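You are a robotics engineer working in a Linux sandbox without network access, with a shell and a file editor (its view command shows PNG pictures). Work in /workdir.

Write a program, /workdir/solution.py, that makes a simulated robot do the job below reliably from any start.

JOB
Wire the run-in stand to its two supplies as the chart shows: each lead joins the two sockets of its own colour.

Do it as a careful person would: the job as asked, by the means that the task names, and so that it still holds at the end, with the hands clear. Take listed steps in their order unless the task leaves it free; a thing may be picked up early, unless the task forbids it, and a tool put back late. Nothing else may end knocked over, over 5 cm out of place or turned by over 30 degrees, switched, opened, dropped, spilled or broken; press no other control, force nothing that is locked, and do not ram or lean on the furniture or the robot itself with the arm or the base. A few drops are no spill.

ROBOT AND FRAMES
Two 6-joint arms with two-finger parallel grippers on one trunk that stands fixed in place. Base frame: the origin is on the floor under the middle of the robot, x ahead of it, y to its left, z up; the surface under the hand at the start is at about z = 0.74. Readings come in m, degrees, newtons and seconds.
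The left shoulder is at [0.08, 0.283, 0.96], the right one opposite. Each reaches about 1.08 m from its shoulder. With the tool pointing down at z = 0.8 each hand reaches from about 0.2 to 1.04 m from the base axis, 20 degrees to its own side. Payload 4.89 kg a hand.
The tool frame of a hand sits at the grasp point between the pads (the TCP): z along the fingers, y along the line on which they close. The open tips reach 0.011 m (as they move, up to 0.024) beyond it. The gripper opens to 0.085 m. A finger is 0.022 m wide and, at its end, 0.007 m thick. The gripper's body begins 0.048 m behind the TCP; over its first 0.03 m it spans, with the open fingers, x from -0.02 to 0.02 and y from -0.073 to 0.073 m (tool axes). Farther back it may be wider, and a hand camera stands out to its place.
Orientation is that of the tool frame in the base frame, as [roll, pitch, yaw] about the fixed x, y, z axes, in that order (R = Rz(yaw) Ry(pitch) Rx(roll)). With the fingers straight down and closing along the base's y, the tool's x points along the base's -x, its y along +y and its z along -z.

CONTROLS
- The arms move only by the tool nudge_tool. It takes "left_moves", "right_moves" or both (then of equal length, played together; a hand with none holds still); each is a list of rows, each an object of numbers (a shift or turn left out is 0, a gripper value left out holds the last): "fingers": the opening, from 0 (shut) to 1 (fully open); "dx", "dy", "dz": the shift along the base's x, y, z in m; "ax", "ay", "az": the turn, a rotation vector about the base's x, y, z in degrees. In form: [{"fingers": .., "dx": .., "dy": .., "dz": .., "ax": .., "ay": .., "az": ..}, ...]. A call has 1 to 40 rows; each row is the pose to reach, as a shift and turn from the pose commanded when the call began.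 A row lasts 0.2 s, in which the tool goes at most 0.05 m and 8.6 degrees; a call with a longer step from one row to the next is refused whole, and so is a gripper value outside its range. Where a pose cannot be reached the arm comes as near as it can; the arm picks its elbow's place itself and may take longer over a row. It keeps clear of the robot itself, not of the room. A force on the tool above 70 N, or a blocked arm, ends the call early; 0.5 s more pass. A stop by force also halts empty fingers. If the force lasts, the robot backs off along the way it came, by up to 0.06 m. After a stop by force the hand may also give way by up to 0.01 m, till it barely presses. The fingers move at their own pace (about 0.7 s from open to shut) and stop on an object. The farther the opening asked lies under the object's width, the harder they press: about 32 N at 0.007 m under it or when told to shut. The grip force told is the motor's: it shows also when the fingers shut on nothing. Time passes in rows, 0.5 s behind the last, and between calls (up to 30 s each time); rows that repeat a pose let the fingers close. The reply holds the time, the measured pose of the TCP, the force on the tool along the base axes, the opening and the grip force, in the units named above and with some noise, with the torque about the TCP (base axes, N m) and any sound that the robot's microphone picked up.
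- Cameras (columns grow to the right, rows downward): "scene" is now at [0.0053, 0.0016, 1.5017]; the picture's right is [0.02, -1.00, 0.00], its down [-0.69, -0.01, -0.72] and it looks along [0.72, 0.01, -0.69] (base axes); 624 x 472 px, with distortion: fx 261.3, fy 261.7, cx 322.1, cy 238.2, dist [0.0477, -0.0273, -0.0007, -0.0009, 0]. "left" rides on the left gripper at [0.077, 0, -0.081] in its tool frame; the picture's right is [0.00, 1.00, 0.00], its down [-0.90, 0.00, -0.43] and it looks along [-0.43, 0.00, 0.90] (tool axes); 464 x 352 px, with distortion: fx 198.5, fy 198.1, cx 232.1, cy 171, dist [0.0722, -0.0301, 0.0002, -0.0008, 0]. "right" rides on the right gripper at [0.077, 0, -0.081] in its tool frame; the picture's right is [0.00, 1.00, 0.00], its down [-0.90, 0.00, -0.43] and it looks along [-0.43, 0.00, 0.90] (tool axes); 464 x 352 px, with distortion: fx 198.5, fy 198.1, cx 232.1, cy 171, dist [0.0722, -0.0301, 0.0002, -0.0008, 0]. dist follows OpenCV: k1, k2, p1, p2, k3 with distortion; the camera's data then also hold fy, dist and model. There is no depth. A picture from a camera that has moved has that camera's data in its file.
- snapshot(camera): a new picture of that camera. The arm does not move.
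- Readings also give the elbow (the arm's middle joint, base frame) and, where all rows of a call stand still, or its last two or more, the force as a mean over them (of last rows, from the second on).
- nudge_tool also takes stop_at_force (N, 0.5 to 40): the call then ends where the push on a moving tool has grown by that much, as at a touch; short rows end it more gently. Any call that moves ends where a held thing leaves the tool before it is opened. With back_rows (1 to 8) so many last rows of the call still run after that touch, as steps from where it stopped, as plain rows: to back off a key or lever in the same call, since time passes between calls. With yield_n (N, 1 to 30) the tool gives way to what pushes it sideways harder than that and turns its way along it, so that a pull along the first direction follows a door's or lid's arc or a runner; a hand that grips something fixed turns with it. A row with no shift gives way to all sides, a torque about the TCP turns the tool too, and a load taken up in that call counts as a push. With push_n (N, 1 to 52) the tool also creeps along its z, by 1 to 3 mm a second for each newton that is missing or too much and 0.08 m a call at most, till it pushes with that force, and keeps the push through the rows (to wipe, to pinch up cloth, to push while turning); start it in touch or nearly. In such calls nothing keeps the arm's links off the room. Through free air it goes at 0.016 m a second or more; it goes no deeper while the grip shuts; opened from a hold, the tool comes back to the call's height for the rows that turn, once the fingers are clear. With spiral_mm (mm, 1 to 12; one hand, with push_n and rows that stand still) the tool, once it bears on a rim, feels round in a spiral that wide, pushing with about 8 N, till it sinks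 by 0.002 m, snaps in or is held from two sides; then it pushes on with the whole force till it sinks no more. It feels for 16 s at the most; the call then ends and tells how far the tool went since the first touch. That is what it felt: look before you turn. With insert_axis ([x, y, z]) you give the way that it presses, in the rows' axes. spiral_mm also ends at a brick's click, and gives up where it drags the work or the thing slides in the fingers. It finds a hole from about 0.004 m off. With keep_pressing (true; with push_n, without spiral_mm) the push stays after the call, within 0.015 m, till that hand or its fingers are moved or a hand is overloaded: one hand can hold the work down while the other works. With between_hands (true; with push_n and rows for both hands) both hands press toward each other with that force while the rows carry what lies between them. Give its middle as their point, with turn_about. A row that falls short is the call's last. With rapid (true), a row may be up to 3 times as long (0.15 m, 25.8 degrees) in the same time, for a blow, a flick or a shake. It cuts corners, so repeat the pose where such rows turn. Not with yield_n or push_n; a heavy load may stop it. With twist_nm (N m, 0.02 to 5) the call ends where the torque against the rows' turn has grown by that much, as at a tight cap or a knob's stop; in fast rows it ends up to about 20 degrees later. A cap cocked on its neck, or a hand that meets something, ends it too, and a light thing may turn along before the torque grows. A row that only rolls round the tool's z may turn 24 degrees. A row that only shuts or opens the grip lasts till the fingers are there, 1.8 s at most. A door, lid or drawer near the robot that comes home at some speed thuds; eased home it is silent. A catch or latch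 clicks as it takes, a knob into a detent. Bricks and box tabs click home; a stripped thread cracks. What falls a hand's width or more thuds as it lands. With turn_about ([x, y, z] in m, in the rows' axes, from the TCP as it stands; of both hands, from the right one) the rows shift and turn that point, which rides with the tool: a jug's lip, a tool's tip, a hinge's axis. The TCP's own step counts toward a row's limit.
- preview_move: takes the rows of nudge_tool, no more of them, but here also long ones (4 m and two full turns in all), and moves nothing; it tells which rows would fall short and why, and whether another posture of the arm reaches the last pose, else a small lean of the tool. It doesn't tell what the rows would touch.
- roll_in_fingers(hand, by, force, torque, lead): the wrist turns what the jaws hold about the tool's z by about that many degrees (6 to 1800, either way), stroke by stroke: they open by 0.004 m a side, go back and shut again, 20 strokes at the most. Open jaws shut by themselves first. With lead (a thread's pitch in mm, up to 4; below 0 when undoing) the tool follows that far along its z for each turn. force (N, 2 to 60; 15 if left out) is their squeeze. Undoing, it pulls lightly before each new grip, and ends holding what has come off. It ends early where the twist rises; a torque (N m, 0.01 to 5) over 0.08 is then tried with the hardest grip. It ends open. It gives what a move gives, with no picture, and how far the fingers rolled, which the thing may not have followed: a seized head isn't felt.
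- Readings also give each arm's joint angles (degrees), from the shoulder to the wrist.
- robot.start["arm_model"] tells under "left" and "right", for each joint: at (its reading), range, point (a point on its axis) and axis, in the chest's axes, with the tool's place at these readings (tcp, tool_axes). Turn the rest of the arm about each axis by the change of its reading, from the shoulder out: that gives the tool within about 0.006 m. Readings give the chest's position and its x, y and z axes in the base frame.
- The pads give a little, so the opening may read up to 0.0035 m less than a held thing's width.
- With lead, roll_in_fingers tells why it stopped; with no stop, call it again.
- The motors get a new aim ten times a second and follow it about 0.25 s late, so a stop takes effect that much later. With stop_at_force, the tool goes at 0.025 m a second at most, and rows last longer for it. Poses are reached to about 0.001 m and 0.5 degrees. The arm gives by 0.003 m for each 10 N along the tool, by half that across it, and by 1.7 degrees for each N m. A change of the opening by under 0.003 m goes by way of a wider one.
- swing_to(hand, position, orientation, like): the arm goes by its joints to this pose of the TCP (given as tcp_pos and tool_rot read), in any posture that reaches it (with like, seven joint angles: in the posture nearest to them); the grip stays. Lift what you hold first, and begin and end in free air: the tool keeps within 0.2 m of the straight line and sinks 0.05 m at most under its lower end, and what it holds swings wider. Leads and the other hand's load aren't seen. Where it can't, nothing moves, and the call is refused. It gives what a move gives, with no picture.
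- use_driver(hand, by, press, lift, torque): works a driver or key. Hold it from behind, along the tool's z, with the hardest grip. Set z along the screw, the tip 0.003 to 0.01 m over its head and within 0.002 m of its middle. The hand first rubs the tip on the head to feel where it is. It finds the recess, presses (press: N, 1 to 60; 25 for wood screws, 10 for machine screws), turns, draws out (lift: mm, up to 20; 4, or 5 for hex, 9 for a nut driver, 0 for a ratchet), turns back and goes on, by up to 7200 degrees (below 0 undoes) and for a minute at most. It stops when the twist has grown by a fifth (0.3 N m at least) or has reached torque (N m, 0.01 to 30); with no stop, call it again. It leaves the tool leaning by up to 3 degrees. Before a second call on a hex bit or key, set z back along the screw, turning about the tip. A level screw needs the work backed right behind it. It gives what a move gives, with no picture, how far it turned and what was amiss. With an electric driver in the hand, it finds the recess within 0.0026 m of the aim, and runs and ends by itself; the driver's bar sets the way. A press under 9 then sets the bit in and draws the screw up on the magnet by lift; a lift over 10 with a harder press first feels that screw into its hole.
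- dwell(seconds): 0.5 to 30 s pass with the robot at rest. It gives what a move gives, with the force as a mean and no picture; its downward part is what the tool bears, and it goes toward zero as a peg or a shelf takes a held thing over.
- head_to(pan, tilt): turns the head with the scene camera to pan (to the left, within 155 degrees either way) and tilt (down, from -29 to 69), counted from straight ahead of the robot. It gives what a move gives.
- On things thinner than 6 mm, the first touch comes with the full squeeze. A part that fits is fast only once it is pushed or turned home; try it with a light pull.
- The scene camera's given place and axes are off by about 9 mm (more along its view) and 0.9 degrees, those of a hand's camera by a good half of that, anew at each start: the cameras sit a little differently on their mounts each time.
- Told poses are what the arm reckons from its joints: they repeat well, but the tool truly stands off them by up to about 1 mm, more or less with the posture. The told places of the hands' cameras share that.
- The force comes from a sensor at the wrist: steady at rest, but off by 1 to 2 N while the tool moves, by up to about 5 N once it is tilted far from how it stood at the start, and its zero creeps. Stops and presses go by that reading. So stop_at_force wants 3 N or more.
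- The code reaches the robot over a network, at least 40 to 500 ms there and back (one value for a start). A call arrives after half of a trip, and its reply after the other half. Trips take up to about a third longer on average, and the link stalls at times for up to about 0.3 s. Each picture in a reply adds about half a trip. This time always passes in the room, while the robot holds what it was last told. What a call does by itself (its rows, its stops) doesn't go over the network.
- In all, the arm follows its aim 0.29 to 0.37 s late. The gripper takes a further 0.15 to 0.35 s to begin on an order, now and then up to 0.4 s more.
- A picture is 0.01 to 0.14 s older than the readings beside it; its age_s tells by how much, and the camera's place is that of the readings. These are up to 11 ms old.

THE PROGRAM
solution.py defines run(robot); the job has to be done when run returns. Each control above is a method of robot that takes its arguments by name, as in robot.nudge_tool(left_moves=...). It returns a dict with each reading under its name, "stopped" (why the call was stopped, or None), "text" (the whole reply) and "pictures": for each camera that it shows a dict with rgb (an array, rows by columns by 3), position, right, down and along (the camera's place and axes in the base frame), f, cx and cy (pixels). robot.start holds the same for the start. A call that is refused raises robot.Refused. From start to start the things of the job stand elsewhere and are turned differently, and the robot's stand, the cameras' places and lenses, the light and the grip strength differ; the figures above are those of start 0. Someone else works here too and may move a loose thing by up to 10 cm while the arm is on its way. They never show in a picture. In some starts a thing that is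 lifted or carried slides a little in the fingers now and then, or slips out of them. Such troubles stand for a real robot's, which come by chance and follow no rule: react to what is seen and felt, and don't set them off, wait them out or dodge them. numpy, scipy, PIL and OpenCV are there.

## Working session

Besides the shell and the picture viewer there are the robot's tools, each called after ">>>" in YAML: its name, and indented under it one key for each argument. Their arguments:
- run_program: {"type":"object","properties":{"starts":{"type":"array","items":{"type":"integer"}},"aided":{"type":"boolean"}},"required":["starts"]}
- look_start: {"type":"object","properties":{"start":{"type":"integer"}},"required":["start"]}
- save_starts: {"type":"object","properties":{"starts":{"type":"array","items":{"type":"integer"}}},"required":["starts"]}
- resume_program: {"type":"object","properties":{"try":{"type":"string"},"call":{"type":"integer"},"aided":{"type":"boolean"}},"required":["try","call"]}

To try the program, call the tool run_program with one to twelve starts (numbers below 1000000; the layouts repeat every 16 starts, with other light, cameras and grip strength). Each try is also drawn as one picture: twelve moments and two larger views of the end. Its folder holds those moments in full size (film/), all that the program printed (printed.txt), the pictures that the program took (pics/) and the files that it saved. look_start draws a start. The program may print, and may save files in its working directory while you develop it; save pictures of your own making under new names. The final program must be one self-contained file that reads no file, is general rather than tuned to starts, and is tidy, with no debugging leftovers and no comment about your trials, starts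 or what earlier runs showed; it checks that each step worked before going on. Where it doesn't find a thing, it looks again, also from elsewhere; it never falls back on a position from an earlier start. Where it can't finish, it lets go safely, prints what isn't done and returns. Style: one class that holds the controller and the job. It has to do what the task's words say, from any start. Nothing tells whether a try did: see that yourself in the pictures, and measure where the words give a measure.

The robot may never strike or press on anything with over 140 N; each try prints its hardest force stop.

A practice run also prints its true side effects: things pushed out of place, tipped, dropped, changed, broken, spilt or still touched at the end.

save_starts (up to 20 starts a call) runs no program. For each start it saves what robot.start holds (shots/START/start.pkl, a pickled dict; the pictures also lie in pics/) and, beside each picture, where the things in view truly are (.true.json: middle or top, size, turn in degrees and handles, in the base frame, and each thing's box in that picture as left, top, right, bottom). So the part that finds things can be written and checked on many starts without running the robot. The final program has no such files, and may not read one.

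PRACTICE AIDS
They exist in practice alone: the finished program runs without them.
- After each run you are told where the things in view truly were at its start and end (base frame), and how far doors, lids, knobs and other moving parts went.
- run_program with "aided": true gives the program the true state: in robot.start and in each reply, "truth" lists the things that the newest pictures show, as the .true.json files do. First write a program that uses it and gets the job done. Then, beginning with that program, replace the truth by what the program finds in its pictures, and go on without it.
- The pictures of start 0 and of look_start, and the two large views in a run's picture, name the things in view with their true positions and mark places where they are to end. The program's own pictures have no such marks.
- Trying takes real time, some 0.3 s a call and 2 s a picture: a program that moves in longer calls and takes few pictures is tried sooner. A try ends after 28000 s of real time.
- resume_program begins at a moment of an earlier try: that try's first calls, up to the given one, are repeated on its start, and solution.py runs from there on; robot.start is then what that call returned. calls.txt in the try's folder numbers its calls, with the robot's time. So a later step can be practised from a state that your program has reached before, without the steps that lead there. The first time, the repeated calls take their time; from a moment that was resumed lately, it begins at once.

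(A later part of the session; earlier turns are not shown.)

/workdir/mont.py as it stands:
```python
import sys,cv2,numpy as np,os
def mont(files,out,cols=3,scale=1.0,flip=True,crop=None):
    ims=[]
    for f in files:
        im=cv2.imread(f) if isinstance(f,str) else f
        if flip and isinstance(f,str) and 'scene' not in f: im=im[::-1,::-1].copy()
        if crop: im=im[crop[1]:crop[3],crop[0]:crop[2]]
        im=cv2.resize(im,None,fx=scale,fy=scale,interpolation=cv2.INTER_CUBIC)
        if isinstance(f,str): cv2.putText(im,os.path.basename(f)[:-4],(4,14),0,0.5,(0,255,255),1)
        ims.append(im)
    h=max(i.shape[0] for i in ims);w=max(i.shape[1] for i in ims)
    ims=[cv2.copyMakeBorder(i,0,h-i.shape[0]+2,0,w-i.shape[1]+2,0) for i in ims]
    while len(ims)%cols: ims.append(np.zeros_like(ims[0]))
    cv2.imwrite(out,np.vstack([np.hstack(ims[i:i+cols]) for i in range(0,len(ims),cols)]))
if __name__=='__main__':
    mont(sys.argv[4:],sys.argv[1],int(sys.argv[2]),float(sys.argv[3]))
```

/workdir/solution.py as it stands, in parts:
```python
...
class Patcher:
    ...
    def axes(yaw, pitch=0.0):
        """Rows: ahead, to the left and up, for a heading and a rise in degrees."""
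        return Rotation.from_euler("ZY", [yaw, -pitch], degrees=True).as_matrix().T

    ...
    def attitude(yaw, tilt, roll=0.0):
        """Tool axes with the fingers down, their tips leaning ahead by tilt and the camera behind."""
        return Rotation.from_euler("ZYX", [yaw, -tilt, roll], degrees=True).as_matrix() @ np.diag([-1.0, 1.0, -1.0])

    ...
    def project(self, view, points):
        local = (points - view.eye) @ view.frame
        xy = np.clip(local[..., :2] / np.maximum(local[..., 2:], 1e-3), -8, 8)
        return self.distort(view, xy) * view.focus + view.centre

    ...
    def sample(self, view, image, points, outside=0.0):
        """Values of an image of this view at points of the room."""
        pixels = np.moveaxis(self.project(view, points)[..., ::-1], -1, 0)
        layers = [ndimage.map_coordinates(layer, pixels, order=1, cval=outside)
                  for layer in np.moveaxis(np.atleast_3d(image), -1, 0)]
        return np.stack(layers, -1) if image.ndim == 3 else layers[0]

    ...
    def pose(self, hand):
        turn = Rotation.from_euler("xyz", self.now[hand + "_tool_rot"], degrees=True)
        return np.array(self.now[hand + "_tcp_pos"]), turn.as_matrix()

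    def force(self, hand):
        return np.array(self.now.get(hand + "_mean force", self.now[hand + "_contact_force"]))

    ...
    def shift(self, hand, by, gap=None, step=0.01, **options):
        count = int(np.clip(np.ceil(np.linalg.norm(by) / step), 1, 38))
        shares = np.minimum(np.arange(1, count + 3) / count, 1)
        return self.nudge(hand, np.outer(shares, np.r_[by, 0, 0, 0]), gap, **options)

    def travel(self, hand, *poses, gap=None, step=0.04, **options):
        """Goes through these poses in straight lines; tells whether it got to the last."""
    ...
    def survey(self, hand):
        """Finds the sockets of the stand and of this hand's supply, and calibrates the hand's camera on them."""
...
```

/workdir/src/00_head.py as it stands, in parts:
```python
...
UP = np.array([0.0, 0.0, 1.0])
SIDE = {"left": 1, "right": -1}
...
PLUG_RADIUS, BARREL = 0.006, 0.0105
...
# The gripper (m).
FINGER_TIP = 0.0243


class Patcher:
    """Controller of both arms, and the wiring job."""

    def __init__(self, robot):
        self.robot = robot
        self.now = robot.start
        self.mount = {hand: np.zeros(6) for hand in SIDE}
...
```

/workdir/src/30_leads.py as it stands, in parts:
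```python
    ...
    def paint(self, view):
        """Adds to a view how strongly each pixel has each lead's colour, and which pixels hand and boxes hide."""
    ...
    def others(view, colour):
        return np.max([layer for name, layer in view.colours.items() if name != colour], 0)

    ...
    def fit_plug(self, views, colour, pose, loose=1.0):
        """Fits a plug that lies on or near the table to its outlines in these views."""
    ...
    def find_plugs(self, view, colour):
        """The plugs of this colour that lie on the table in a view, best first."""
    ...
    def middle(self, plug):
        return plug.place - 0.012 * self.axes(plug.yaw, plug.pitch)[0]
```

View /workdir/tmp/a.png

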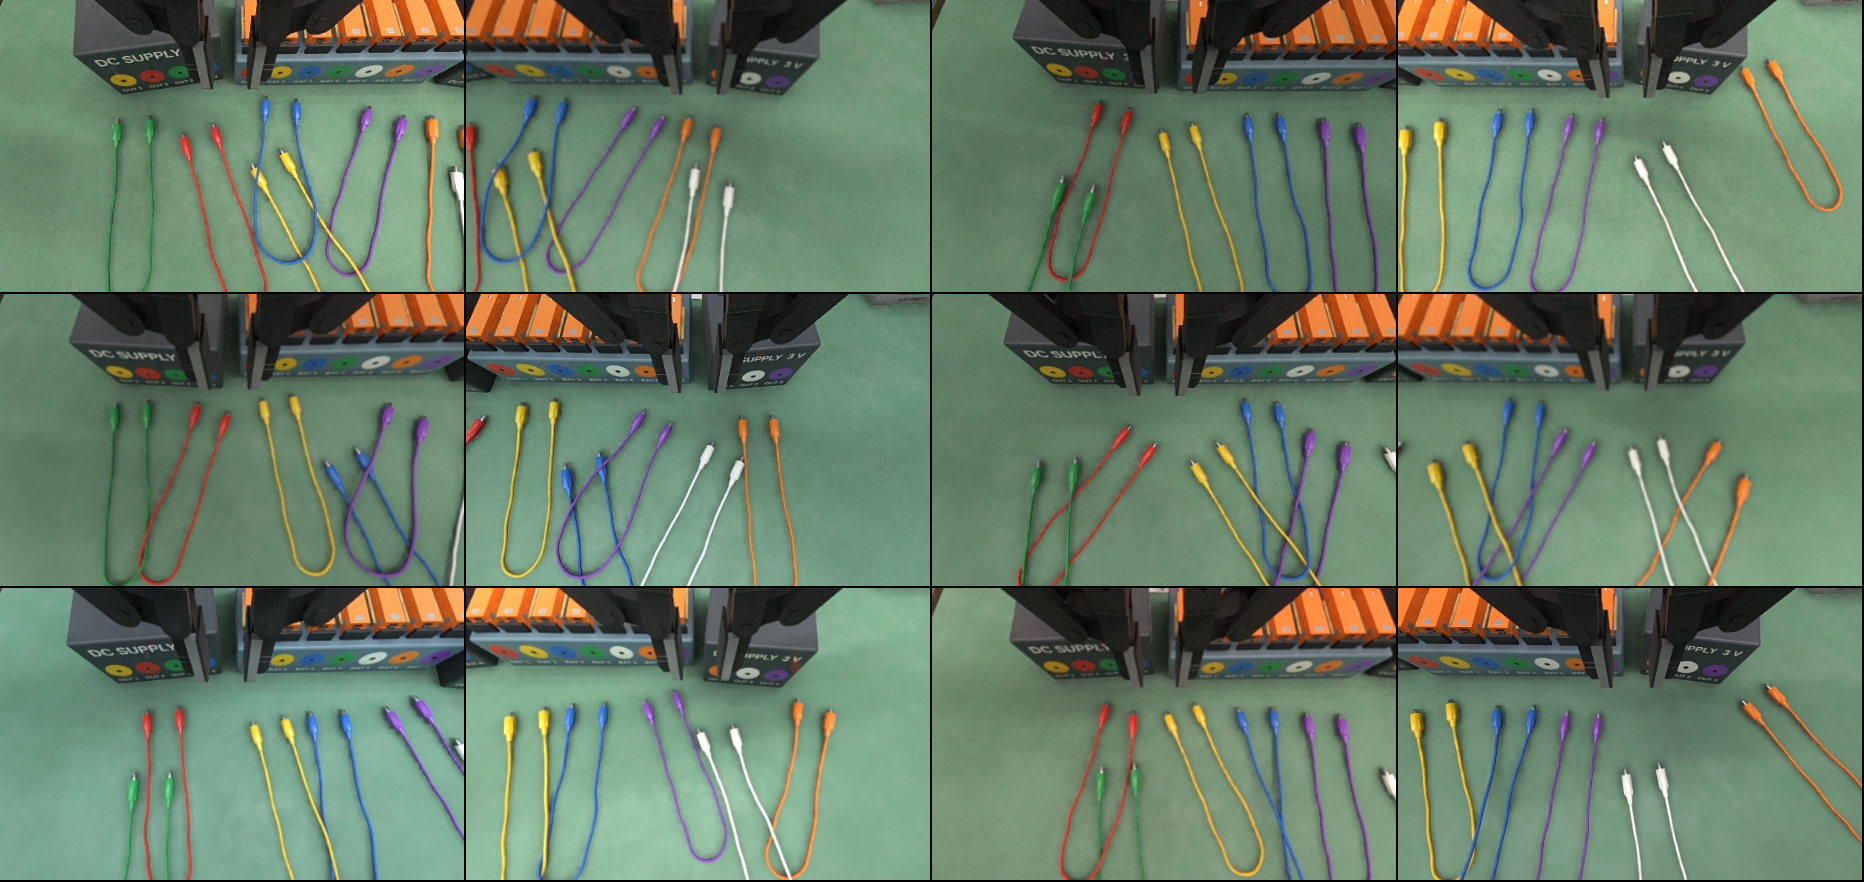

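```bash
cd /workdir && python3 - <<'E'
import re
s=open('src/00_head.py').read()
s=s.replace('''FINGER_TIP = 0.0243
''','''FINGER_TIP = 0.0243
CAMERA = np.array([0.077, 0.0, -0.081])
STRADDLE = 0.021

# The hold on a plug: the tool's lean in degrees, and its place ahead, left and up from the body's front.
TILT = 12
HOLD = np.array([-0.0203, 0.0, 0.0216])
CARRY_HEIGHT = 0.07
''')
open('src/00_head.py','w').write(s)
E
cat > src/40_job.py <<'E'

    # ---------------------------------------------------------------- handling

    def hold_pose(self, place, yaw):
        """The tool's pose when it holds a plug that has this place and heading."""
        return place + HOLD @ self.axes(yaw), self.attitude(yaw, TILT)

    def park(self, hand):
        place, turn = self.pose(hand)
        high = np.r_[place[:2], max(place[2], self.table[hand] + 0.22)]
        self.travel(hand, (high, turn), (np.array([0.5, 0.45 * SIDE[hand], 1.1]), self.attitude(0, 0)))

    def look_down(self, hand, spot, height):
        """A picture from straight above a spot on the table."""
        turn = self.attitude(self.boxes["stand"].yaw, -8)
        goal = np.r_[spot[:2], self.table[hand] + height] - turn @ CAMERA
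        place, now = self.pose(hand)
        self.travel(hand, (np.r_[place[:2], max(place[2], min(goal[2], self.table[hand] + 0.15))], now), (goal, turn),
                    gap=STRADDLE)
        return self.paint(self.look(hand))

    def loose_plugs(self, view, colour):
        """The plugs of a colour that lie about, without those that sit in sockets."""
        wired = [s for s in self.sockets if s.colour == colour and s.wired]
        seated = [self.project(view, s.place - 0.012 * self.axes(s.yaw)[0]) for s in wired]
        plugs = [p for p in self.find_plugs(view, colour) if p.misfit < 0.15
                 and all(np.linalg.norm(self.project(view, self.middle(p)) - at) > 8 for at in seated)]
        return plugs[:2 - len(wired)]

    def clutter(self, view, plug):
        """Share of the fingers' landing area round a plug that other leads take up."""
        along, across = np.meshgrid(np.arange(-0.03, 0.0, 0.001), np.arange(-0.019, 0.0191, 0.001))
        points = plug.place + np.stack([along, across], -1) @ self.axes(plug.yaw)[:2]
        return np.mean(self.sample(view, self.others(view, plug.colour), points) > 0.35)

    def choose(self, hand):
        mine = [s for s in self.sockets if s.hand == hand]
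        spot = np.mean([s.place for s in mine], 0) - 0.15 * self.axes(self.boxes["stand"].yaw)[0]
        view = self.look_down(hand, spot, 0.30)
        options = []
        for colour in {s.colour for s in mine if not s.wired}:
            free = sorted((s for s in mine if s.colour == colour and not s.wired), key=lambda s: s.place[1])
            plugs = sorted(self.loose_plugs(view, colour), key=lambda p: p.place[1])
            for plug, socket in zip(plugs, free):
                plug.clutter = self.clutter(view, plug)
                plug.views = [view]
                options.append((10 * plug.clutter + abs(plug.place[1] - socket.place[1]), plug, socket))
        return min(options, key=lambda o: o[0])[1:] if options else (None, None)

    def pick(self, hand, plug):
        place, turn = self.hold_pose(np.r_[plug.place[:2], self.table[hand] + PLUG_RADIUS], plug.yaw)
        self.travel(hand, (place + 0.12 * UP, turn), (place + 0.06 * UP, turn), gap=STRADDLE)
        view = self.paint(self.look(hand))
        plug = self.fit_plug(plug.views + [view], plug.colour, plug.pose)
        if not plug or plug.misfit > 0.2:
            return None
        place, turn = self.hold_pose(np.r_[plug.place[:2], self.table[hand] + PLUG_RADIUS], plug.yaw)
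        self.travel(hand, (place + 0.018 * UP, turn))
        self.shift(hand, place - self.pose(hand)[0], step=0.004, stop_at_force=6)
        self.shift(hand, np.zeros(3), gap=0.0)
        self.look(hand)
        return plug if 0.0095 < self.now[hand + "_finger_gap"] < 0.0135 else None

    def carry(self, hand, socket):
        place, turn = self.pose(hand)
        ahead = self.axes(socket.yaw)[0]
        goal, goal_turn = self.hold_pose(socket.place - 0.04 * ahead, socket.yaw)
        top = self.table[hand] + CARRY_HEIGHT + HOLD[2]
        done = self.travel(hand, (np.r_[place[:2], top], turn), (np.r_[goal[:2], top], goal_turn), step=0.02)
        self.look(hand)
        return done

    def insert(self, hand, socket):
        ahead = self.axes(socket.yaw)[0]
        home, turn = self.hold_pose(socket.place, socket.yaw)
        self.travel(hand, (home - 0.02 * ahead, turn), step=0.015)
        self.look(hand)
        for _ in range(3):
            self.shift(hand, home + 0.008 * ahead - self.pose(hand)[0], step=0.002, stop_at_force=22)
            if "snap" in self.now["text"]:
                return True
        return False

    def let_go(self, hand):
        self.shift(hand, np.zeros(3), gap=STRADDLE)
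        self.look(hand)
        place, turn = self.pose(hand)
        self.travel(hand, (place - 0.03 * turn[:, 2], turn), (place - 0.08 * turn[:, 2], turn), step=0.02)
        self.look(hand)

    def run(self):
        self.park("right")
        for hand in SIDE:
            self.survey(hand)
            if hand == "left":
                self.park(hand)
        for hand in ("right", "left"):
            for _ in range(10):
                if all(s.wired for s in self.sockets if s.hand == hand):
                    break
                plug, socket = self.choose(hand)
                if not plug:
                    break
                if self.pick(hand, plug) and self.carry(hand, socket):
                    socket.wired = self.insert(hand, socket)
                self.let_go(hand)
            self.choose(hand)
            self.park(hand)
E
cat > src/dev.py <<'E'

import pickle, time, sys, functools
np.set_printoptions(precision=4, suppress=True, linewidth=200)
def brief(o):
    if isinstance(o,(list,tuple)): return '['+' '.join(brief(x) for x in o)+']'
    if isinstance(o,SimpleNamespace):
        if hasattr(o,'rgb'): return 'view'
        return '<'+' '.join(f'{k}={brief(v)}' for k,v in vars(o).items() if k not in ('views','pose','hand','view'))+'>'
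    if isinstance(o,float): return f'{o:.4g}'
    if isinstance(o,np.ndarray) and o.size>12: return 'arr'
    return str(o).replace('\n','')
class Counter:
    def __init__(s,robot): s._r=robot; s.n=0; s.start=robot.start; s.Refused=robot.Refused
    def __getattr__(s,k):
        f=getattr(s._r,k)
        def g(*a,**kw):
            s.n+=1; return f(*a,**kw)
        return g
class Dev(Patcher):
    def __init__(self, robot):
        super().__init__(Counter(robot)); self.log=[]; self.t0=time.time(); self.tr=open('trace.txt','w'); self.states={}
    def say(self,*a): print(*a,file=self.tr,flush=True)
    def who(self):
        f=sys._getframe(2)
        while f.f_code.co_name in ('nudge','travel','shift','look','who','traced'): f=f.f_back
        return f.f_code.co_name
    def nudge(self, hand, steps, gap=None, **o):
        ok=super().nudge(hand, steps, gap, **o); r=self.now
        extra=[l[:110] for l in r['text'].split('\n') if not l.startswith(('left_','right_','chest','head','clock','left joints','right joints'))]
        self.say(f'  #{self.robot.n}',self.who(),hand[0],r['clock'],r[hand+'_tcp_pos'],r[hand+'_tool_rot'],'F',self.force(hand).round(1),'gap',r[hand+'_finger_gap'],*extra)
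        return ok
    def look(self, hand):
        v=super().look(hand)
        d=dict(vars(v)); d['rgb']=v.rgb.astype(np.uint8); d['tag']=f'{self.who()} #{self.robot.n}'; d['cam']=hand; d['call']=self.robot.n
        d['wired']=[s.wired for s in self.sockets]
        self.say(f'  #{self.robot.n} pic {len(self.log)}',self.who())
        self.log.append(d); return v
    def adjust(self, hand, rows):
        out=super().adjust(hand, rows); self.say('adjust',hand,brief(out),[[len(g) for g in r] for r in rows]); return out
    def save(self):
        pickle.dump(self.log,open('log.pkl','wb'))
        pickle.dump({k:getattr(self,k) for k in ('mount','table','boxes','sockets')},open('state.pkl','wb'))
        print('real',round(time.time()-self.t0),'cpu',round(time.process_time()),'sim',self.now['clock'],'wired',sum(bool(s.wired) for s in self.sockets))
def trace(name):
    f=getattr(Patcher,name)
    def traced(self,*a,**k):
        out=f(self,*a,**k); self.say(name,brief([x for x in a if isinstance(x,(str,int,float))]),'->',brief(out)); return out
    setattr(Dev,name,traced)
for n in TRACED:
    if hasattr(Patcher,n): trace(n)
E
cat > mk.sh <<'E'
#!/bin/bash
# mk.sh [runfile]: builds the development program
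cd /workdir
{ cat src/[0-9]*.py; echo; echo "TRACED='$(cat src/traced.txt)'.split()"; cat src/dev.py; cat ${1:-src/devrun.py}; } > solution.py
python3 -c "import ast;ast.parse(open('solution.py').read())"
E
chmod +x mk.sh
echo "survey choose pick carry insert loose_plugs" > src/traced.txt
cat > src/devrun.py <<'E'
def run(robot):
    j=Dev(robot)
    try: j.run()
    finally: j.save()
E
./mk.sh
```

```text
(no output)
```

>>> run_program:
  starts: [25,13,2]

```text
start 25: the program did not end by itself; ended at 126 s after 77 calls; force stops 0; side effects: the physics blew up; picture: runs/009_start25/film.png
truly, at the start (base frame, m): green lead middle [0.607, 0.362, 0.743]; green plug middle [0.728, 0.391, 0.746], turned -87.0 degrees; green plug middle [0.73, 0.343, 0.746], turned -88.0 degrees; red lead middle [0.703, 0.344, 0.742]; red plug middle [0.821, 0.384, 0.746], turned -82.0 degrees; red plug middle [0.827, 0.336, 0.746], turned -82.0 degrees; yellow lead middle [0.688, 0.172, 0.743]; yellow plug middle [0.802, 0.222, 0.746], turned -77.0 degrees; yellow plug middle [0.811, 0.175, 0.746], turned -77.0 degrees; blue lead middle [0.695, 0.112, 0.743]; blue plug middle [0.816, 0.138, 0.746], turned -88.0 degrees; blue plug middle [0.818, 0.09, 0.746], turned -87.0 degrees; purple lead middle [0.717, -0.044, 0.742]; purple plug middle [0.823, 0.021, 0.746], turned -70.0 degrees; purple plug middle [0.84, -0.024, 0.746], turned -70.0 degrees; white lead middle [0.662, -0.123, 0.744]

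start 13: the program ran to its end; ended at 357 s after 246 calls; force stops 0; side effects: none; picture: runs/009_start13/film.png
truly, at the start (base frame, m): green lead middle [0.59, 0.351, 0.744]; green plug middle [0.71, 0.383, 0.746], turned -89.0 degrees; green plug middle [0.715, 0.332, 0.746], turned -89.0 degrees; red lead middle [0.654, 0.319, 0.743]; red plug middle [0.766, 0.267, 0.746], turned -125.0 degrees; red plug middle [0.739, 0.227, 0.746], turned -123.0 degrees; yellow lead middle [0.622, 0.071, 0.745]; yellow plug middle [0.714, 0.154, 0.746], turned -60.0 degrees; yellow plug middle [0.74, 0.114, 0.746], turned -59.0 degrees; blue lead middle [0.682, 0.049, 0.744]; blue plug middle [0.806, 0.075, 0.746], turned -89.0 degrees; blue plug middle [0.801, 0.026, 0.746], turned -89.0 degrees; purple lead middle [0.638, 0.019, 0.744]; purple plug middle [0.758, -0.01, 0.746], turned -112.0 degrees; purple plug middle [0.739, -0.054, 0.746], turned -113.0 degrees; white lead middle [0.622, -0.178, 0.744]
truly, at the end (base frame, m): green lead middle [0.641, 0.279, 0.744]; green plug middle [0.734, 0.358, 0.747], turned -22.0 degrees; green plug middle [0.736, 0.332, 0.747], turned -47.0 degrees; red lead middle [0.729, 0.255, 0.755]; red plug middle [0.843, 0.323, 0.782], turned -89.0 degrees; red plug middle [0.842, 0.176, 0.782], turned -90.0 degrees; yellow lead middle [0.771, 0.202, 0.767]; yellow plug middle [0.842, 0.363, 0.782], turned -89.0 degrees; yellow plug middle [0.842, 0.134, 0.782], turned -91.0 degrees; blue lead middle [0.728, 0.153, 0.753]; blue plug middle [0.844, 0.244, 0.783], turned -90.0 degrees; blue plug middle [0.836, 0.088, 0.772], turned -86.0 degrees; purple lead middle [0.789, -0.045, 0.767]; purple plug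 middle [0.842, 0.109, 0.758], turned 119.0 degrees; purple plug middle [0.843, -0.225, 0.782], turned -93.0 degrees; white lead middle [0.739, -0.072, 0.762]
real 1072 cpu 10 sim 357.4 wired 11

start 2: the program ran to its end; ended at 494 s after 274 calls; force stops 0; side effects: none; picture: runs/009_start2/film.png
truly, at the start (base frame, m): green lead middle [0.522, 0.162, 0.742]; green plug middle [0.641, 0.198, 0.746], turned -89.0 degrees; green plug middle [0.645, 0.15, 0.746], turned -85.0 degrees; red lead middle [0.615, 0.201, 0.743]; red plug middle [0.743, 0.203, 0.746], turned -101.0 degrees; red plug middle [0.726, 0.157, 0.746], turned -90.0 degrees; yellow lead middle [0.622, 0.03, 0.742]; yellow plug middle [0.727, 0.097, 0.746], turned -68.0 degrees; yellow plug middle [0.743, 0.052, 0.746], turned -70.0 degrees; blue lead middle [0.612, -0.042, 0.755]; blue plug middle [0.732, -0.015, 0.746], turned -86.0 degrees; blue plug middle [0.733, -0.063, 0.746], turned -94.0 degrees; purple lead middle [0.601, -0.129, 0.742]; purple plug middle [0.724, -0.114, 0.746], turned -94.0 degrees; purple plug middle [0.721, -0.162, 0.746], turned -94.0 degrees; white lead middle [0.524, -0.251, 0.742]
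truly, at the end (base frame, m): green lead middle [0.692, 0.072, 0.76]; green plug middle [0.798, 0.189, 0.782], turned -87.0 degrees; green plug middle [0.792, -0.05, 0.782], turned -90.0 degrees; red lead middle [0.679, 0.146, 0.757]; red plug middle [0.796, 0.229, 0.782], turned -87.0 degrees; red plug middle [0.791, 0.076, 0.781], turned -91.0 degrees; yellow lead middle [0.687, 0.149, 0.759]; yellow plug middle [0.793, 0.268, 0.781], turned -86.0 degrees; yellow plug middle [0.792, 0.034, 0.782], turned -90.0 degrees; blue lead middle [0.755, 0.132, 0.775]; blue plug middle [0.8, 0.149, 0.782], turned -88.0 degrees; blue plug middle [0.751, 0.053, 0.782], turned -173.0 degrees; purple lead middle [0.696, -0.262, 0.767]; purple plug middle [0.788, -0.177, 0.782], turned -88.0 degrees; purple plug middle [0.782, -0.326, 0.782], turned -100.0 degrees; white lead middle [0.679, -0.185, 0.76]
real 1175 cpu 10 sim 494.0 wired 14
```

```bash
cd /workdir; ls runs/009_start25 runs/009_start13; tail -30 runs/009_start25/trace.txt | cut -c1-260; tail -5 runs/009_start25/printed.txt | cut -c1-400
```

```text
runs/009_start13:
calls.txt
film
film.png
log.pkl
pics
printed.txt
solution.py
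state.pkl
trace.txt

runs/009_start25:
calls.txt
film
film.png
pics
printed.txt
solution.py
trace.txt
  #56 pick r 93.0 [0.8161, 0.0178, 0.7676] [-179.9, 12.1, -159.1] F [ 0.8 -0.6 -0. ] gap 0.0119
  #57 pic 24 pick
pick [right] -> <colour=purple place=[0.8352 0.0244 0.7467] yaw=20.68 pitch=1.353 misfit=0.01876 seen=1>
  #58 carry r 96.3 [0.8452, -0.0278, 0.8319] [179.9, 11.7, 179.8] F [ 0.3 -0.5 -0.2] gap 0.0119
  #59 pic 25 carry
carry [right] -> True
  #60 insert r 98.6 [0.865, -0.0266, 0.8034] [179.8, 12.2, 179.8] F [ 0.5 -0.3 -0.3] gap 0.0119
  #61 pic 26 insert
  #62 insert r 102.0 [0.8764, -0.025, 0.8035] [-179.5, 12.4, 178.9] F [ 1.1 -3.8 -0.5] gap 0.0119 stopped in row 11 (right hand): the force on the tool changed by as much as was asked; the commanded pose now 
  #63 insert r 104.2 [0.8791, -0.0241, 0.8035] [-179.1, 12.6, 178.1] F [-1.1 -1.  -0.3] gap 0.0119 stopped in row 6 (right hand): the force on the tool changed by as much as was asked; the commanded pose now l
  #64 insert r 106.2 [0.8796, -0.0244, 0.8036] [-179.4, 12.4, 178.5] F [ 0.2 -1.4  1.1] gap 0.0119 stopped in row 6 (right hand): the force on the tool changed by as much as was asked; the commanded pose now l
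insert [right] -> False
  #65 let_go r 108.1 [0.8787, -0.023, 0.8023] [-179.8, 12.4, 178.9] F [-1.3 -0.1  0.5] gap 0.0206
  #66 pic 27 let_go
  #67 let_go r 110.7 [0.8628, -0.0231, 0.8812] [-179.9, 12.4, 178.9] F [ 0.4 -0.9 -0.4] gap 0.0213
  #68 pic 28 let_go
  #69 look_down r 113.2 [0.802, -0.0572, 0.9494] [179.9, -8.0, -179.7] F [-0.9 -0.4  0.1] gap 0.0213
  #70 pic 29 look_down
loose_plugs [purple] -> [<colour=purple place=[ 0.8537 -0.0189  0.7463] yaw=25.47 pitch=-0.007264 misfit=0.1026 seen=1>]
loose_plugs [white] -> [<colour=white place=[ 0.7887 -0.0595  0.7463] yaw=18.41 pitch=-0.02901 misfit=0.02382 seen=1>]
loose_plugs [orange] -> [<colour=orange place=[ 0.818  -0.2548  0.7463] yaw=-19.39 pitch=0.0247 misfit=0.02239 seen=1> <colour=orange place=[ 0.835  -0.2102  0.7463] yaw=-10.58 pitch=0.01064 misfit=0.02317 seen=1>]
choose [right] -> [<colour=purple place=[ 0.8537 -0.0189  0.7463] yaw=25.47 pitch=-0.007264 misfit=0.1026 seen=1 clutter=0> <colour=purple place=[ 0.8661 -0.1683  0.7817] yaw=-5.863 box=right wired=False>]
  #71 pick r 116.9 [0.8362, -0.0272, 0.8274] [-179.8, 12.0, -154.7] F [ 0.7 -0.4 -0.2] gap 0.0213
  #72 pic 30 pick
  #73 pick r 119.2 [0.8342, -0.0286, 0.7858] [179.8, 12.1, -152.8] F [ 0.7 -0.3  0.1] gap 0.0213
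  #74 pick r 121.5 [0.8342, -0.0274, 0.7682] [179.8, 12.1, -152.8] F [ 0.5 -0.4  0.2] gap 0.0213
  #75 pick r 123.6 [0.8342, -0.0273, 0.7683] [179.8, 12.1, -152.8] F [ 0.6 -0.4  0.3] gap 0.0119
  #76 pic 31 pick
pick [right] -> <colour=purple place=[ 0.8522 -0.0188  0.7488] yaw=27.26 pitch=4.545 misfit=0.1059 seen=1>
  #77 carry r 125.9 [0.748, -0.3605, 0.9294] [-130.3, -2.2, -173.3] F [ 21398.9 -97718.9  52042.3] gap 0.0693 stopped in row 1: the simulation cannot go on; the commanded pose is now the measured one
```

View /workdir/runs/009_start13/film.png

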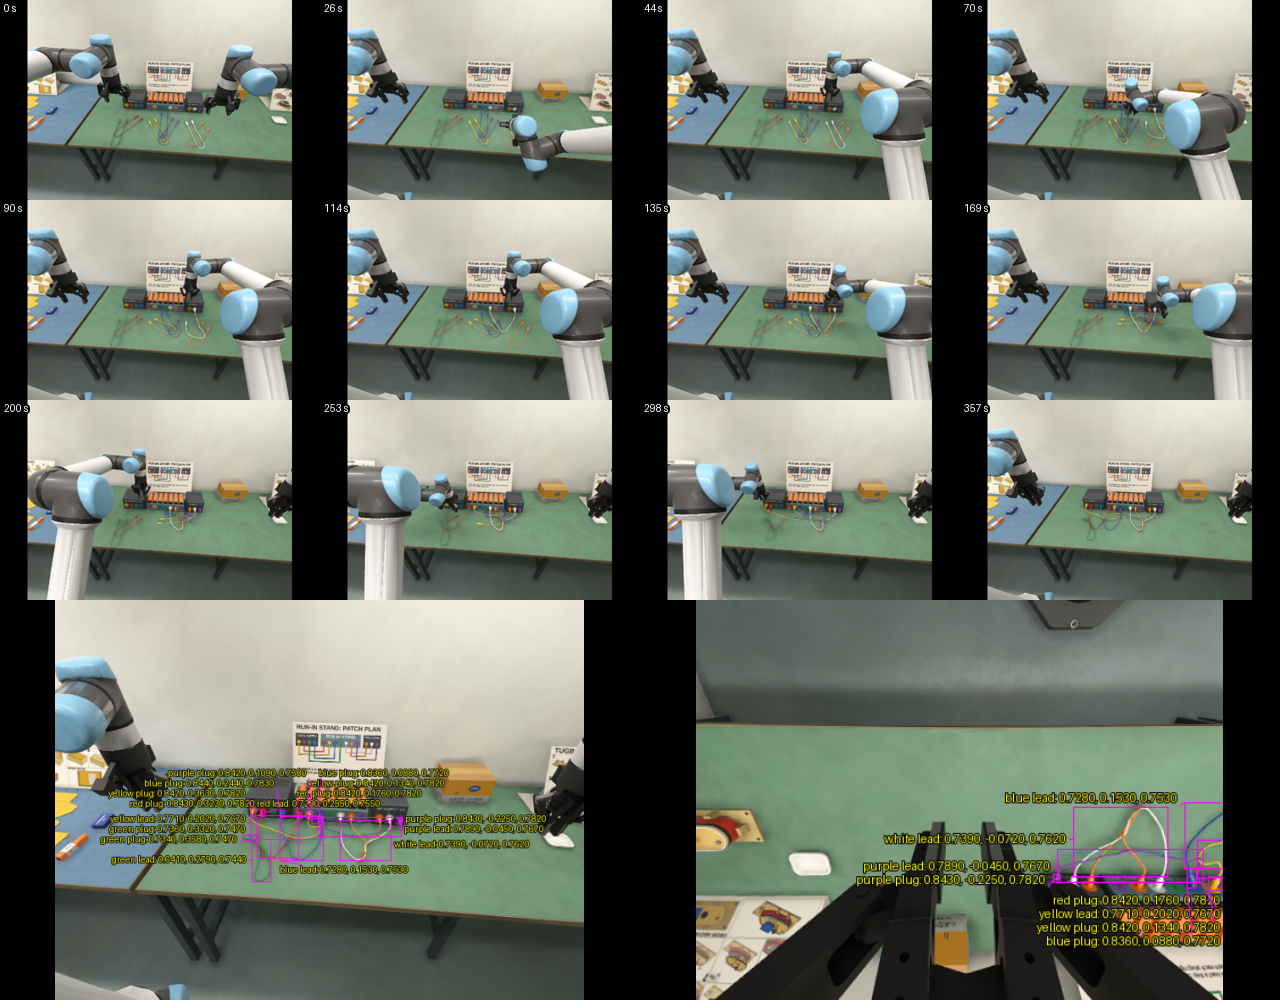

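```bash
cd /workdir && cat > tr.sh <<'E'
#!/bin/bash
# tr.sh RUN : short trace
grep -v -E ' pic |loose_plugs|look_down|survey|park|adjust' runs/$1/trace.txt | sed -E 's/stopped in row ([0-9]+) \([a-z ]+\): the force on the tool changed[^h]*h as was asked; the commanded pose now ?l?/STOP\1/; s/ +/ /g; s/colour=//g; s/place=//g' | cut -c1-${2:-220}
E
chmod +x tr.sh; ./tr.sh 009_start25 | head -30; ls runs/009_start25/pics | tail -12
```

```text
choose [right] -> [<white [ 0.7951 -0.1098 0.7463] yaw=11.14 pitch=-0.03652 misfit=0.02991 seen=1 clutter=0> <white [ 0.8701 -0.1286 0.7817] yaw=-5.863 box=right wired=False>]
 #35 pick r 59.2 [0.7746, -0.1138, 0.8275] [180.0, 12.2, -169.1] F [ 0.9 -0.6 -0.2] gap 0.0203
 #37 pick r 61.5 [0.775, -0.1137, 0.7867] [180.0, 12.1, -168.2] F [ 0.7 -0.4 0.1] gap 0.0203
 #38 pick r 63.8 [0.7753, -0.1136, 0.7674] [180.0, 12.1, -168.2] F [ 0.6 -0.5 0. ] gap 0.0203
 #39 pick r 65.7 [0.7753, -0.1136, 0.7674] [180.0, 12.1, -168.2] F [ 0.6 -0.6 0.1] gap 0.0119
pick [right] -> <white [ 0.7946 -0.1097 0.7456] yaw=11.68 pitch=-1.493 misfit=0.03068 seen=1>
 #41 carry r 68.9 [0.8099, -0.1228, 0.8318] [179.9, 12.1, 174.1] F [ 0.3 -0.7 -0.3] gap 0.0119
carry [right] -> True
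 #43 insert r 71.1 [0.8295, -0.1249, 0.8031] [179.9, 11.6, 174.1] F [ 0.7 -0.4 -0.2] gap 0.0119
 #45 insert r 75.7 [0.8509, -0.1259, 0.8033] [-179.9, 10.6, 174.2] F [-22.2 -1. 2.9] gap 0.0119 heard: snap STOP17
insert [right] -> True
 #46 let_go r 77.7 [0.8509, -0.1259, 0.8033] [-179.9, 10.6, 174.2] F [-0. -0.5 -0.3] gap 0.0213
 #48 let_go r 80.4 [0.8366, -0.1243, 0.8822] [-179.9, 10.6, 174.2] F [ 0.5 -0.6 -0.3] gap 0.0213
choose [right] -> [<purple [0.8359 0.0246 0.7463] yaw=20.72 pitch=-0.002495 misfit=0.01822 seen=1 clutter=0> <purple [ 0.9052 -0.0269 0.7818] yaw=-0.0007854 box=stand wired=False>]
 #52 pick r 86.5 [0.817, 0.0178, 0.8279] [-179.9, 12.1, -159.1] F [ 0.8 -0.4 -0.2] gap 0.0213
 #54 pick r 88.7 [0.8161, 0.0174, 0.7861] [-179.9, 12.1, -159.1] F [ 0.7 -0.4 0. ] gap 0.0213
 #55 pick r 91.1 [0.8161, 0.0178, 0.7675] [-179.9, 12.1, -159.1] F [ 0.9 -0.6 0. ] gap 0.0213
 #56 pick r 93.0 [0.8161, 0.0178, 0.7676] [-179.9, 12.1, -159.1] F [ 0.8 -0.6 -0. ] gap 0.0119
pick [right] -> <purple [0.8352 0.0244 0.7467] yaw=20.68 pitch=1.353 misfit=0.01876 seen=1>
 #58 carry r 96.3 [0.8452, -0.0278, 0.8319] [179.9, 11.7, 179.8] F [ 0.3 -0.5 -0.2] gap 0.0119
carry [right] -> True
 #60 insert r 98.6 [0.865, -0.0266, 0.8034] [179.8, 12.2, 179.8] F [ 0.5 -0.3 -0.3] gap 0.0119
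 #62 insert r 102.0 [0.8764, -0.025, 0.8035] [-179.5, 12.4, 178.9] F [ 1.1 -3.8 -0.5] gap 0.0119 STOP11
 #63 insert r 104.2 [0.8791, -0.0241, 0.8035] [-179.1, 12.6, 178.1] F [-1.1 -1. -0.3] gap 0.0119 STOP6
 #64 insert r 106.2 [0.8796, -0.0244, 0.8036] [-179.4, 12.4, 178.5] F [ 0.2 -1.4 1.1] gap 0.0119 STOP6
insert [right] -> False
 #65 let_go r 108.1 [0.8787, -0.023, 0.8023] [-179.8, 12.4, 178.9] F [-1.3 -0.1 0.5] gap 0.0206
 #67 let_go r 110.7 [0.8628, -0.0231, 0.8812] [-179.9, 12.4, 178.9] F [ 0.4 -0.9 -0.4] gap 0.0213
choose [right] -> [<purple [ 0.8537 -0.0189 0.7463] yaw=25.47 pitch=-0.007264 misfit=0.1026 seen=1 clutter=0> <purple [ 0.8661 -0.1683 0.7817] yaw=-5.863 box=right wired=False>]
 #71 pick r 116.9 [0.8362, -0.0272, 0.8274] [-179.8, 12.0, -154.7] F [ 0.7 -0.4 -0.2] gap 0.0213
076_right.json
076_right.png
083_right.json
083_right.png
085_right.json
085_right.png
087_right.json
087_right.png
090_right.json
090_right.png
095_right.json
095_right.png
```

```bash
cd /workdir && ./tr.sh 009_start13 | grep -E '^(choose|pick|insert|carry)| insert .*(STOP|heard)|stopped' | cut -c1-190
```

```text
choose [right] -> [<white [ 0.76 -0.1624 0.7463] yaw=11.61 pitch=-0.05836 misfit=0.03917 seen=1 clutter=0> <white [ 0.856 -0.1866 0.7818] yaw=-0.04174 box=right wired=False>]
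pick [right] -> <white [ 0.7592 -0.1624 0.7459] yaw=12.39 pitch=0.2648 misfit=0.04548 seen=1>
carry [right] -> True
 #43 insert r 60.9 [0.8358, -0.1858, 0.8042] [180.0, 11.1, -179.7] F [-1.4 0.6 2.9] gap 0.012 heard: snap STOP15
insert [right] -> True
choose [right] -> [<purple [ 0.7719 -0.0155 0.7463] yaw=-20.09 pitch=-0.04825 misfit=0.02332 seen=1 clutter=0> <purple [ 0.8559 -0.0779 0.7819] yaw=-0.09724 box=stand wired=False>]
pick [right] -> <purple [ 0.7712 -0.0156 0.7467] yaw=-21.12 pitch=1.256 misfit=0.025 seen=1>
carry [right] -> True
 #60 insert r 84.1 [0.8361, -0.0766, 0.8041] [179.8, 11.2, -179.9] F [-22.4 1.4 3.9] gap 0.012 heard: snap STOP16
insert [right] -> True
choose [right] -> [<white [ 0.7477 -0.1191 0.7463] yaw=-6.755 pitch=-0.04464 misfit=0.03268 seen=1 clutter=0> <white [0.856 0.0062 0.7819] yaw=-0.09724 box=stand wired=False>]
pick [right] -> <white [ 0.7467 -0.1194 0.7458] yaw=-6.708 pitch=-0.6848 misfit=0.04635 seen=1>
carry [right] -> True
 #77 insert r 107.6 [0.8358, 0.0076, 0.8046] [-180.0, 11.1, 180.0] F [-1.5 0.8 2.3] gap 0.012 heard: snap STOP15
insert [right] -> True
choose [right] -> [<orange [ 0.705 -0.2752 0.7463] yaw=-23.24 pitch=-0.01822 misfit=0.02376 seen=0.9904 clutter=0> <orange [ 0.8561 -0.1467 0.7818] yaw=-0.04174 box=right wired=False>]
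pick [right] -> <orange [ 0.7049 -0.2763 0.7454] yaw=-22.27 pitch=3.824 misfit=0.0295 seen=1>
carry [right] -> True
 #94 insert r 131.4 [0.8369, -0.1456, 0.8047] [179.7, 11.5, 179.9] F [-21.3 0.8 5.5] gap 0.012 heard: snap STOP16
insert [right] -> True
choose [right] -> [<purple [ 0.7576 -0.0555 0.7463] yaw=18.1 pitch=-0.04305 misfit=0.1201 seen=1 clutter=0> <purple [ 0.856 -0.2265 0.7818] yaw=-0.04174 box=right wired=False>]
pick [right] -> <purple [ 0.7559 -0.056 0.7483] yaw=18.21 pitch=2.186 misfit=0.1146 seen=1>
carry [right] -> True
 #111 insert r 154.6 [0.8292, -0.2267, 0.8033] [179.8, 11.2, 179.6] F [-1.7 0.5 -0.2] gap 0.0124 STOP13
 #112 insert r 156.4 [0.8323, -0.2254, 0.8052] [179.7, 12.1, -179.8] F [1.2 3.3 3.9] gap 0.0124 STOP7
 #113 insert r 158.8 [0.839, -0.2253, 0.8055] [179.8, 12.0, -179.8] F [-10.9 3.7 9.3] gap 0.0124 heard: snap
insert [right] -> True
choose [right] -> [<orange [ 0.7528 -0.2501 0.7463] yaw=-80.69 pitch=0.006258 misfit=0.04754 seen=1 clutter=0> <orange [ 0.8559 -0.0359 0.7819] yaw=-0.09724 box=stand wired=False>]
pick [right] -> <orange [ 0.7516 -0.2478 0.7496] yaw=-80.51 pitch=-0.4647 misfit=0.05227 seen=1>
carry [right] -> True
 #130 insert r 185.1 [0.8326, -0.0348, 0.8036] [180.0, 11.6, -179.7] F [-0.7 2.9 0.2] gap 0.012 heard: snap STOP15
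insert [right] -> True
choose [right] -> [None None]
choose [left] -> [<red [0.751 0.2188 0.7458] yaw=-32.75 pitch=-0.04402 misfit=0.02465 seen=1 clutter=0> <red [0.8552 0.174 0.7813] yaw=-0.08913 box=stand wired=False>]
pick [left] -> <red [0.7498 0.2192 0.7457] yaw=-32.96 pitch=-0.8623 misfit=0.03229 seen=1>
carry [left] -> True
 #150 insert l 217.1 [0.8339, 0.1743, 0.8035] [179.8, 11.3, -179.8] F [-1.6 1.1 -0.2] gap 0.012 heard: snap STOP15
insert [left] -> True
choose [left] -> [<yellow [0.7547 0.0752 0.7458] yaw=102.1 pitch=-0.02606 misfit=0.03981 seen=1 clutter=0> <yellow [0.8551 0.1321 0.7813] yaw=-0.08913 box=stand wired=False>]
pick [left] -> <yellow [0.7548 0.0753 0.7468] yaw=102.5 pitch=1.26 misfit=0.04322 seen=1>
carry [left] -> True
 #167 insert l 244.1 [0.8324, 0.1325, 0.8038] [179.5, 11.1, 179.8] F [-2.1 1.5 1.3] gap 0.012 heard: snap STOP15
insert [left] -> True
choose [left] -> [<red [0.7784 0.2567 0.7458] yaw=-41.04 pitch=-0.01677 misfit=0.01918 seen=1 clutter=0> <red [0.8555 0.3231 0.7814] yaw=-0.1509 box=left wired=False>]
pick [left] -> <red [0.7772 0.2575 0.746 ] yaw=-41.34 pitch=0.01447 misfit=0.02844 seen=1>
carry [left] -> True
 #184 insert l 267.5 [0.8345, 0.3234, 0.8037] [179.8, 10.8, -179.9] F [-2. 1. -0.3] gap 0.012 heard: snap STOP15
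insert [left] -> True
choose [left] -> [<yellow [0.7088 0.0921 0.7458] yaw=88.71 pitch=-0.02911 misfit=0.04192 seen=1 clutter=0> <yellow [0.8556 0.3632 0.7814] yaw=-0.1509 box=left wired=False>]
pick [left] -> <yellow [0.7089 0.0921 0.7469] yaw=88.42 pitch=0.7241 misfit=0.04146 seen=1>
carry [left] -> True
 #201 insert l 294.4 [0.8331, 0.3637, 0.8031] [-179.8, 11.3, 179.7] F [-1.9 0.4 -1. ] gap 0.0128 heard: snap STOP15
insert [left] -> True
choose [left] -> [<blue [0.7645 0.1221 0.7458] yaw=84.6 pitch=0.009078 misfit=0.0234 seen=1 clutter=0.03932> <blue [0.8553 0.243 0.7814] yaw=-0.1509 box=left wired=False>]
pick [left] -> <blue [0.7642 0.1224 0.7457] yaw=84.76 pitch=-2.594 misfit=0.02534 seen=1>
carry [left] -> True
 #218 insert l 321.4 [0.836, 0.2423, 0.8032] [179.8, 11.6, 179.7] F [ 2.7 -1.6 -1.8] gap 0.012 heard: snap STOP16
insert [left] -> True
choose [left] -> [<blue [0.808 0.0563 0.7458] yaw=10.05 pitch=-0.01621 misfit=0.02796 seen=0.6643 clutter=0.1453> <blue [0.855 0.0902 0.7813] yaw=-0.08913 box=stand wired=False>]
pick [left] -> <blue [0.8074 0.0559 0.7455] yaw=11.45 pitch=2.363 misfit=0.03702 seen=0.8918>
carry [left] -> True
 #235 insert l 342.6 [0.8258, 0.0904, 0.8045] [179.7, 12.0, -179.6] F [-2.3 0.3 2. ] gap 0.0124 STOP10
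 #236 insert l 344.2 [0.8262, 0.0901, 0.8051] [179.5, 11.6, -179.7] F [-1.8 0.8 2.8] gap 0.0124 STOP6i
 #237 insert l 345.9 [0.8264, 0.0909, 0.8056] [179.7, 11.7, -179.9] F [-2.5 2.7 3. ] gap 0.012 STOP6i
insert [left] -> False
choose [left] -> [None None]
choose [left] -> [None None]
```

```bash
cd /workdir && ls runs/009_start25/pics/*.png | tail -10; python3 mont.py tmp/a.png 4 1.0 $(ls runs/009_start25/pics/*.png | tail -12)
```

```text
runs/009_start25/pics/064_right.png
runs/009_start25/pics/066_right.png
runs/009_start25/pics/071_right.png
runs/009_start25/pics/074_right.png
runs/009_start25/pics/076_right.png
runs/009_start25/pics/083_right.png
runs/009_start25/pics/085_right.png
runs/009_start25/pics/087_right.png
runs/009_start25/pics/090_right.png
runs/009_start25/pics/095_right.png
```

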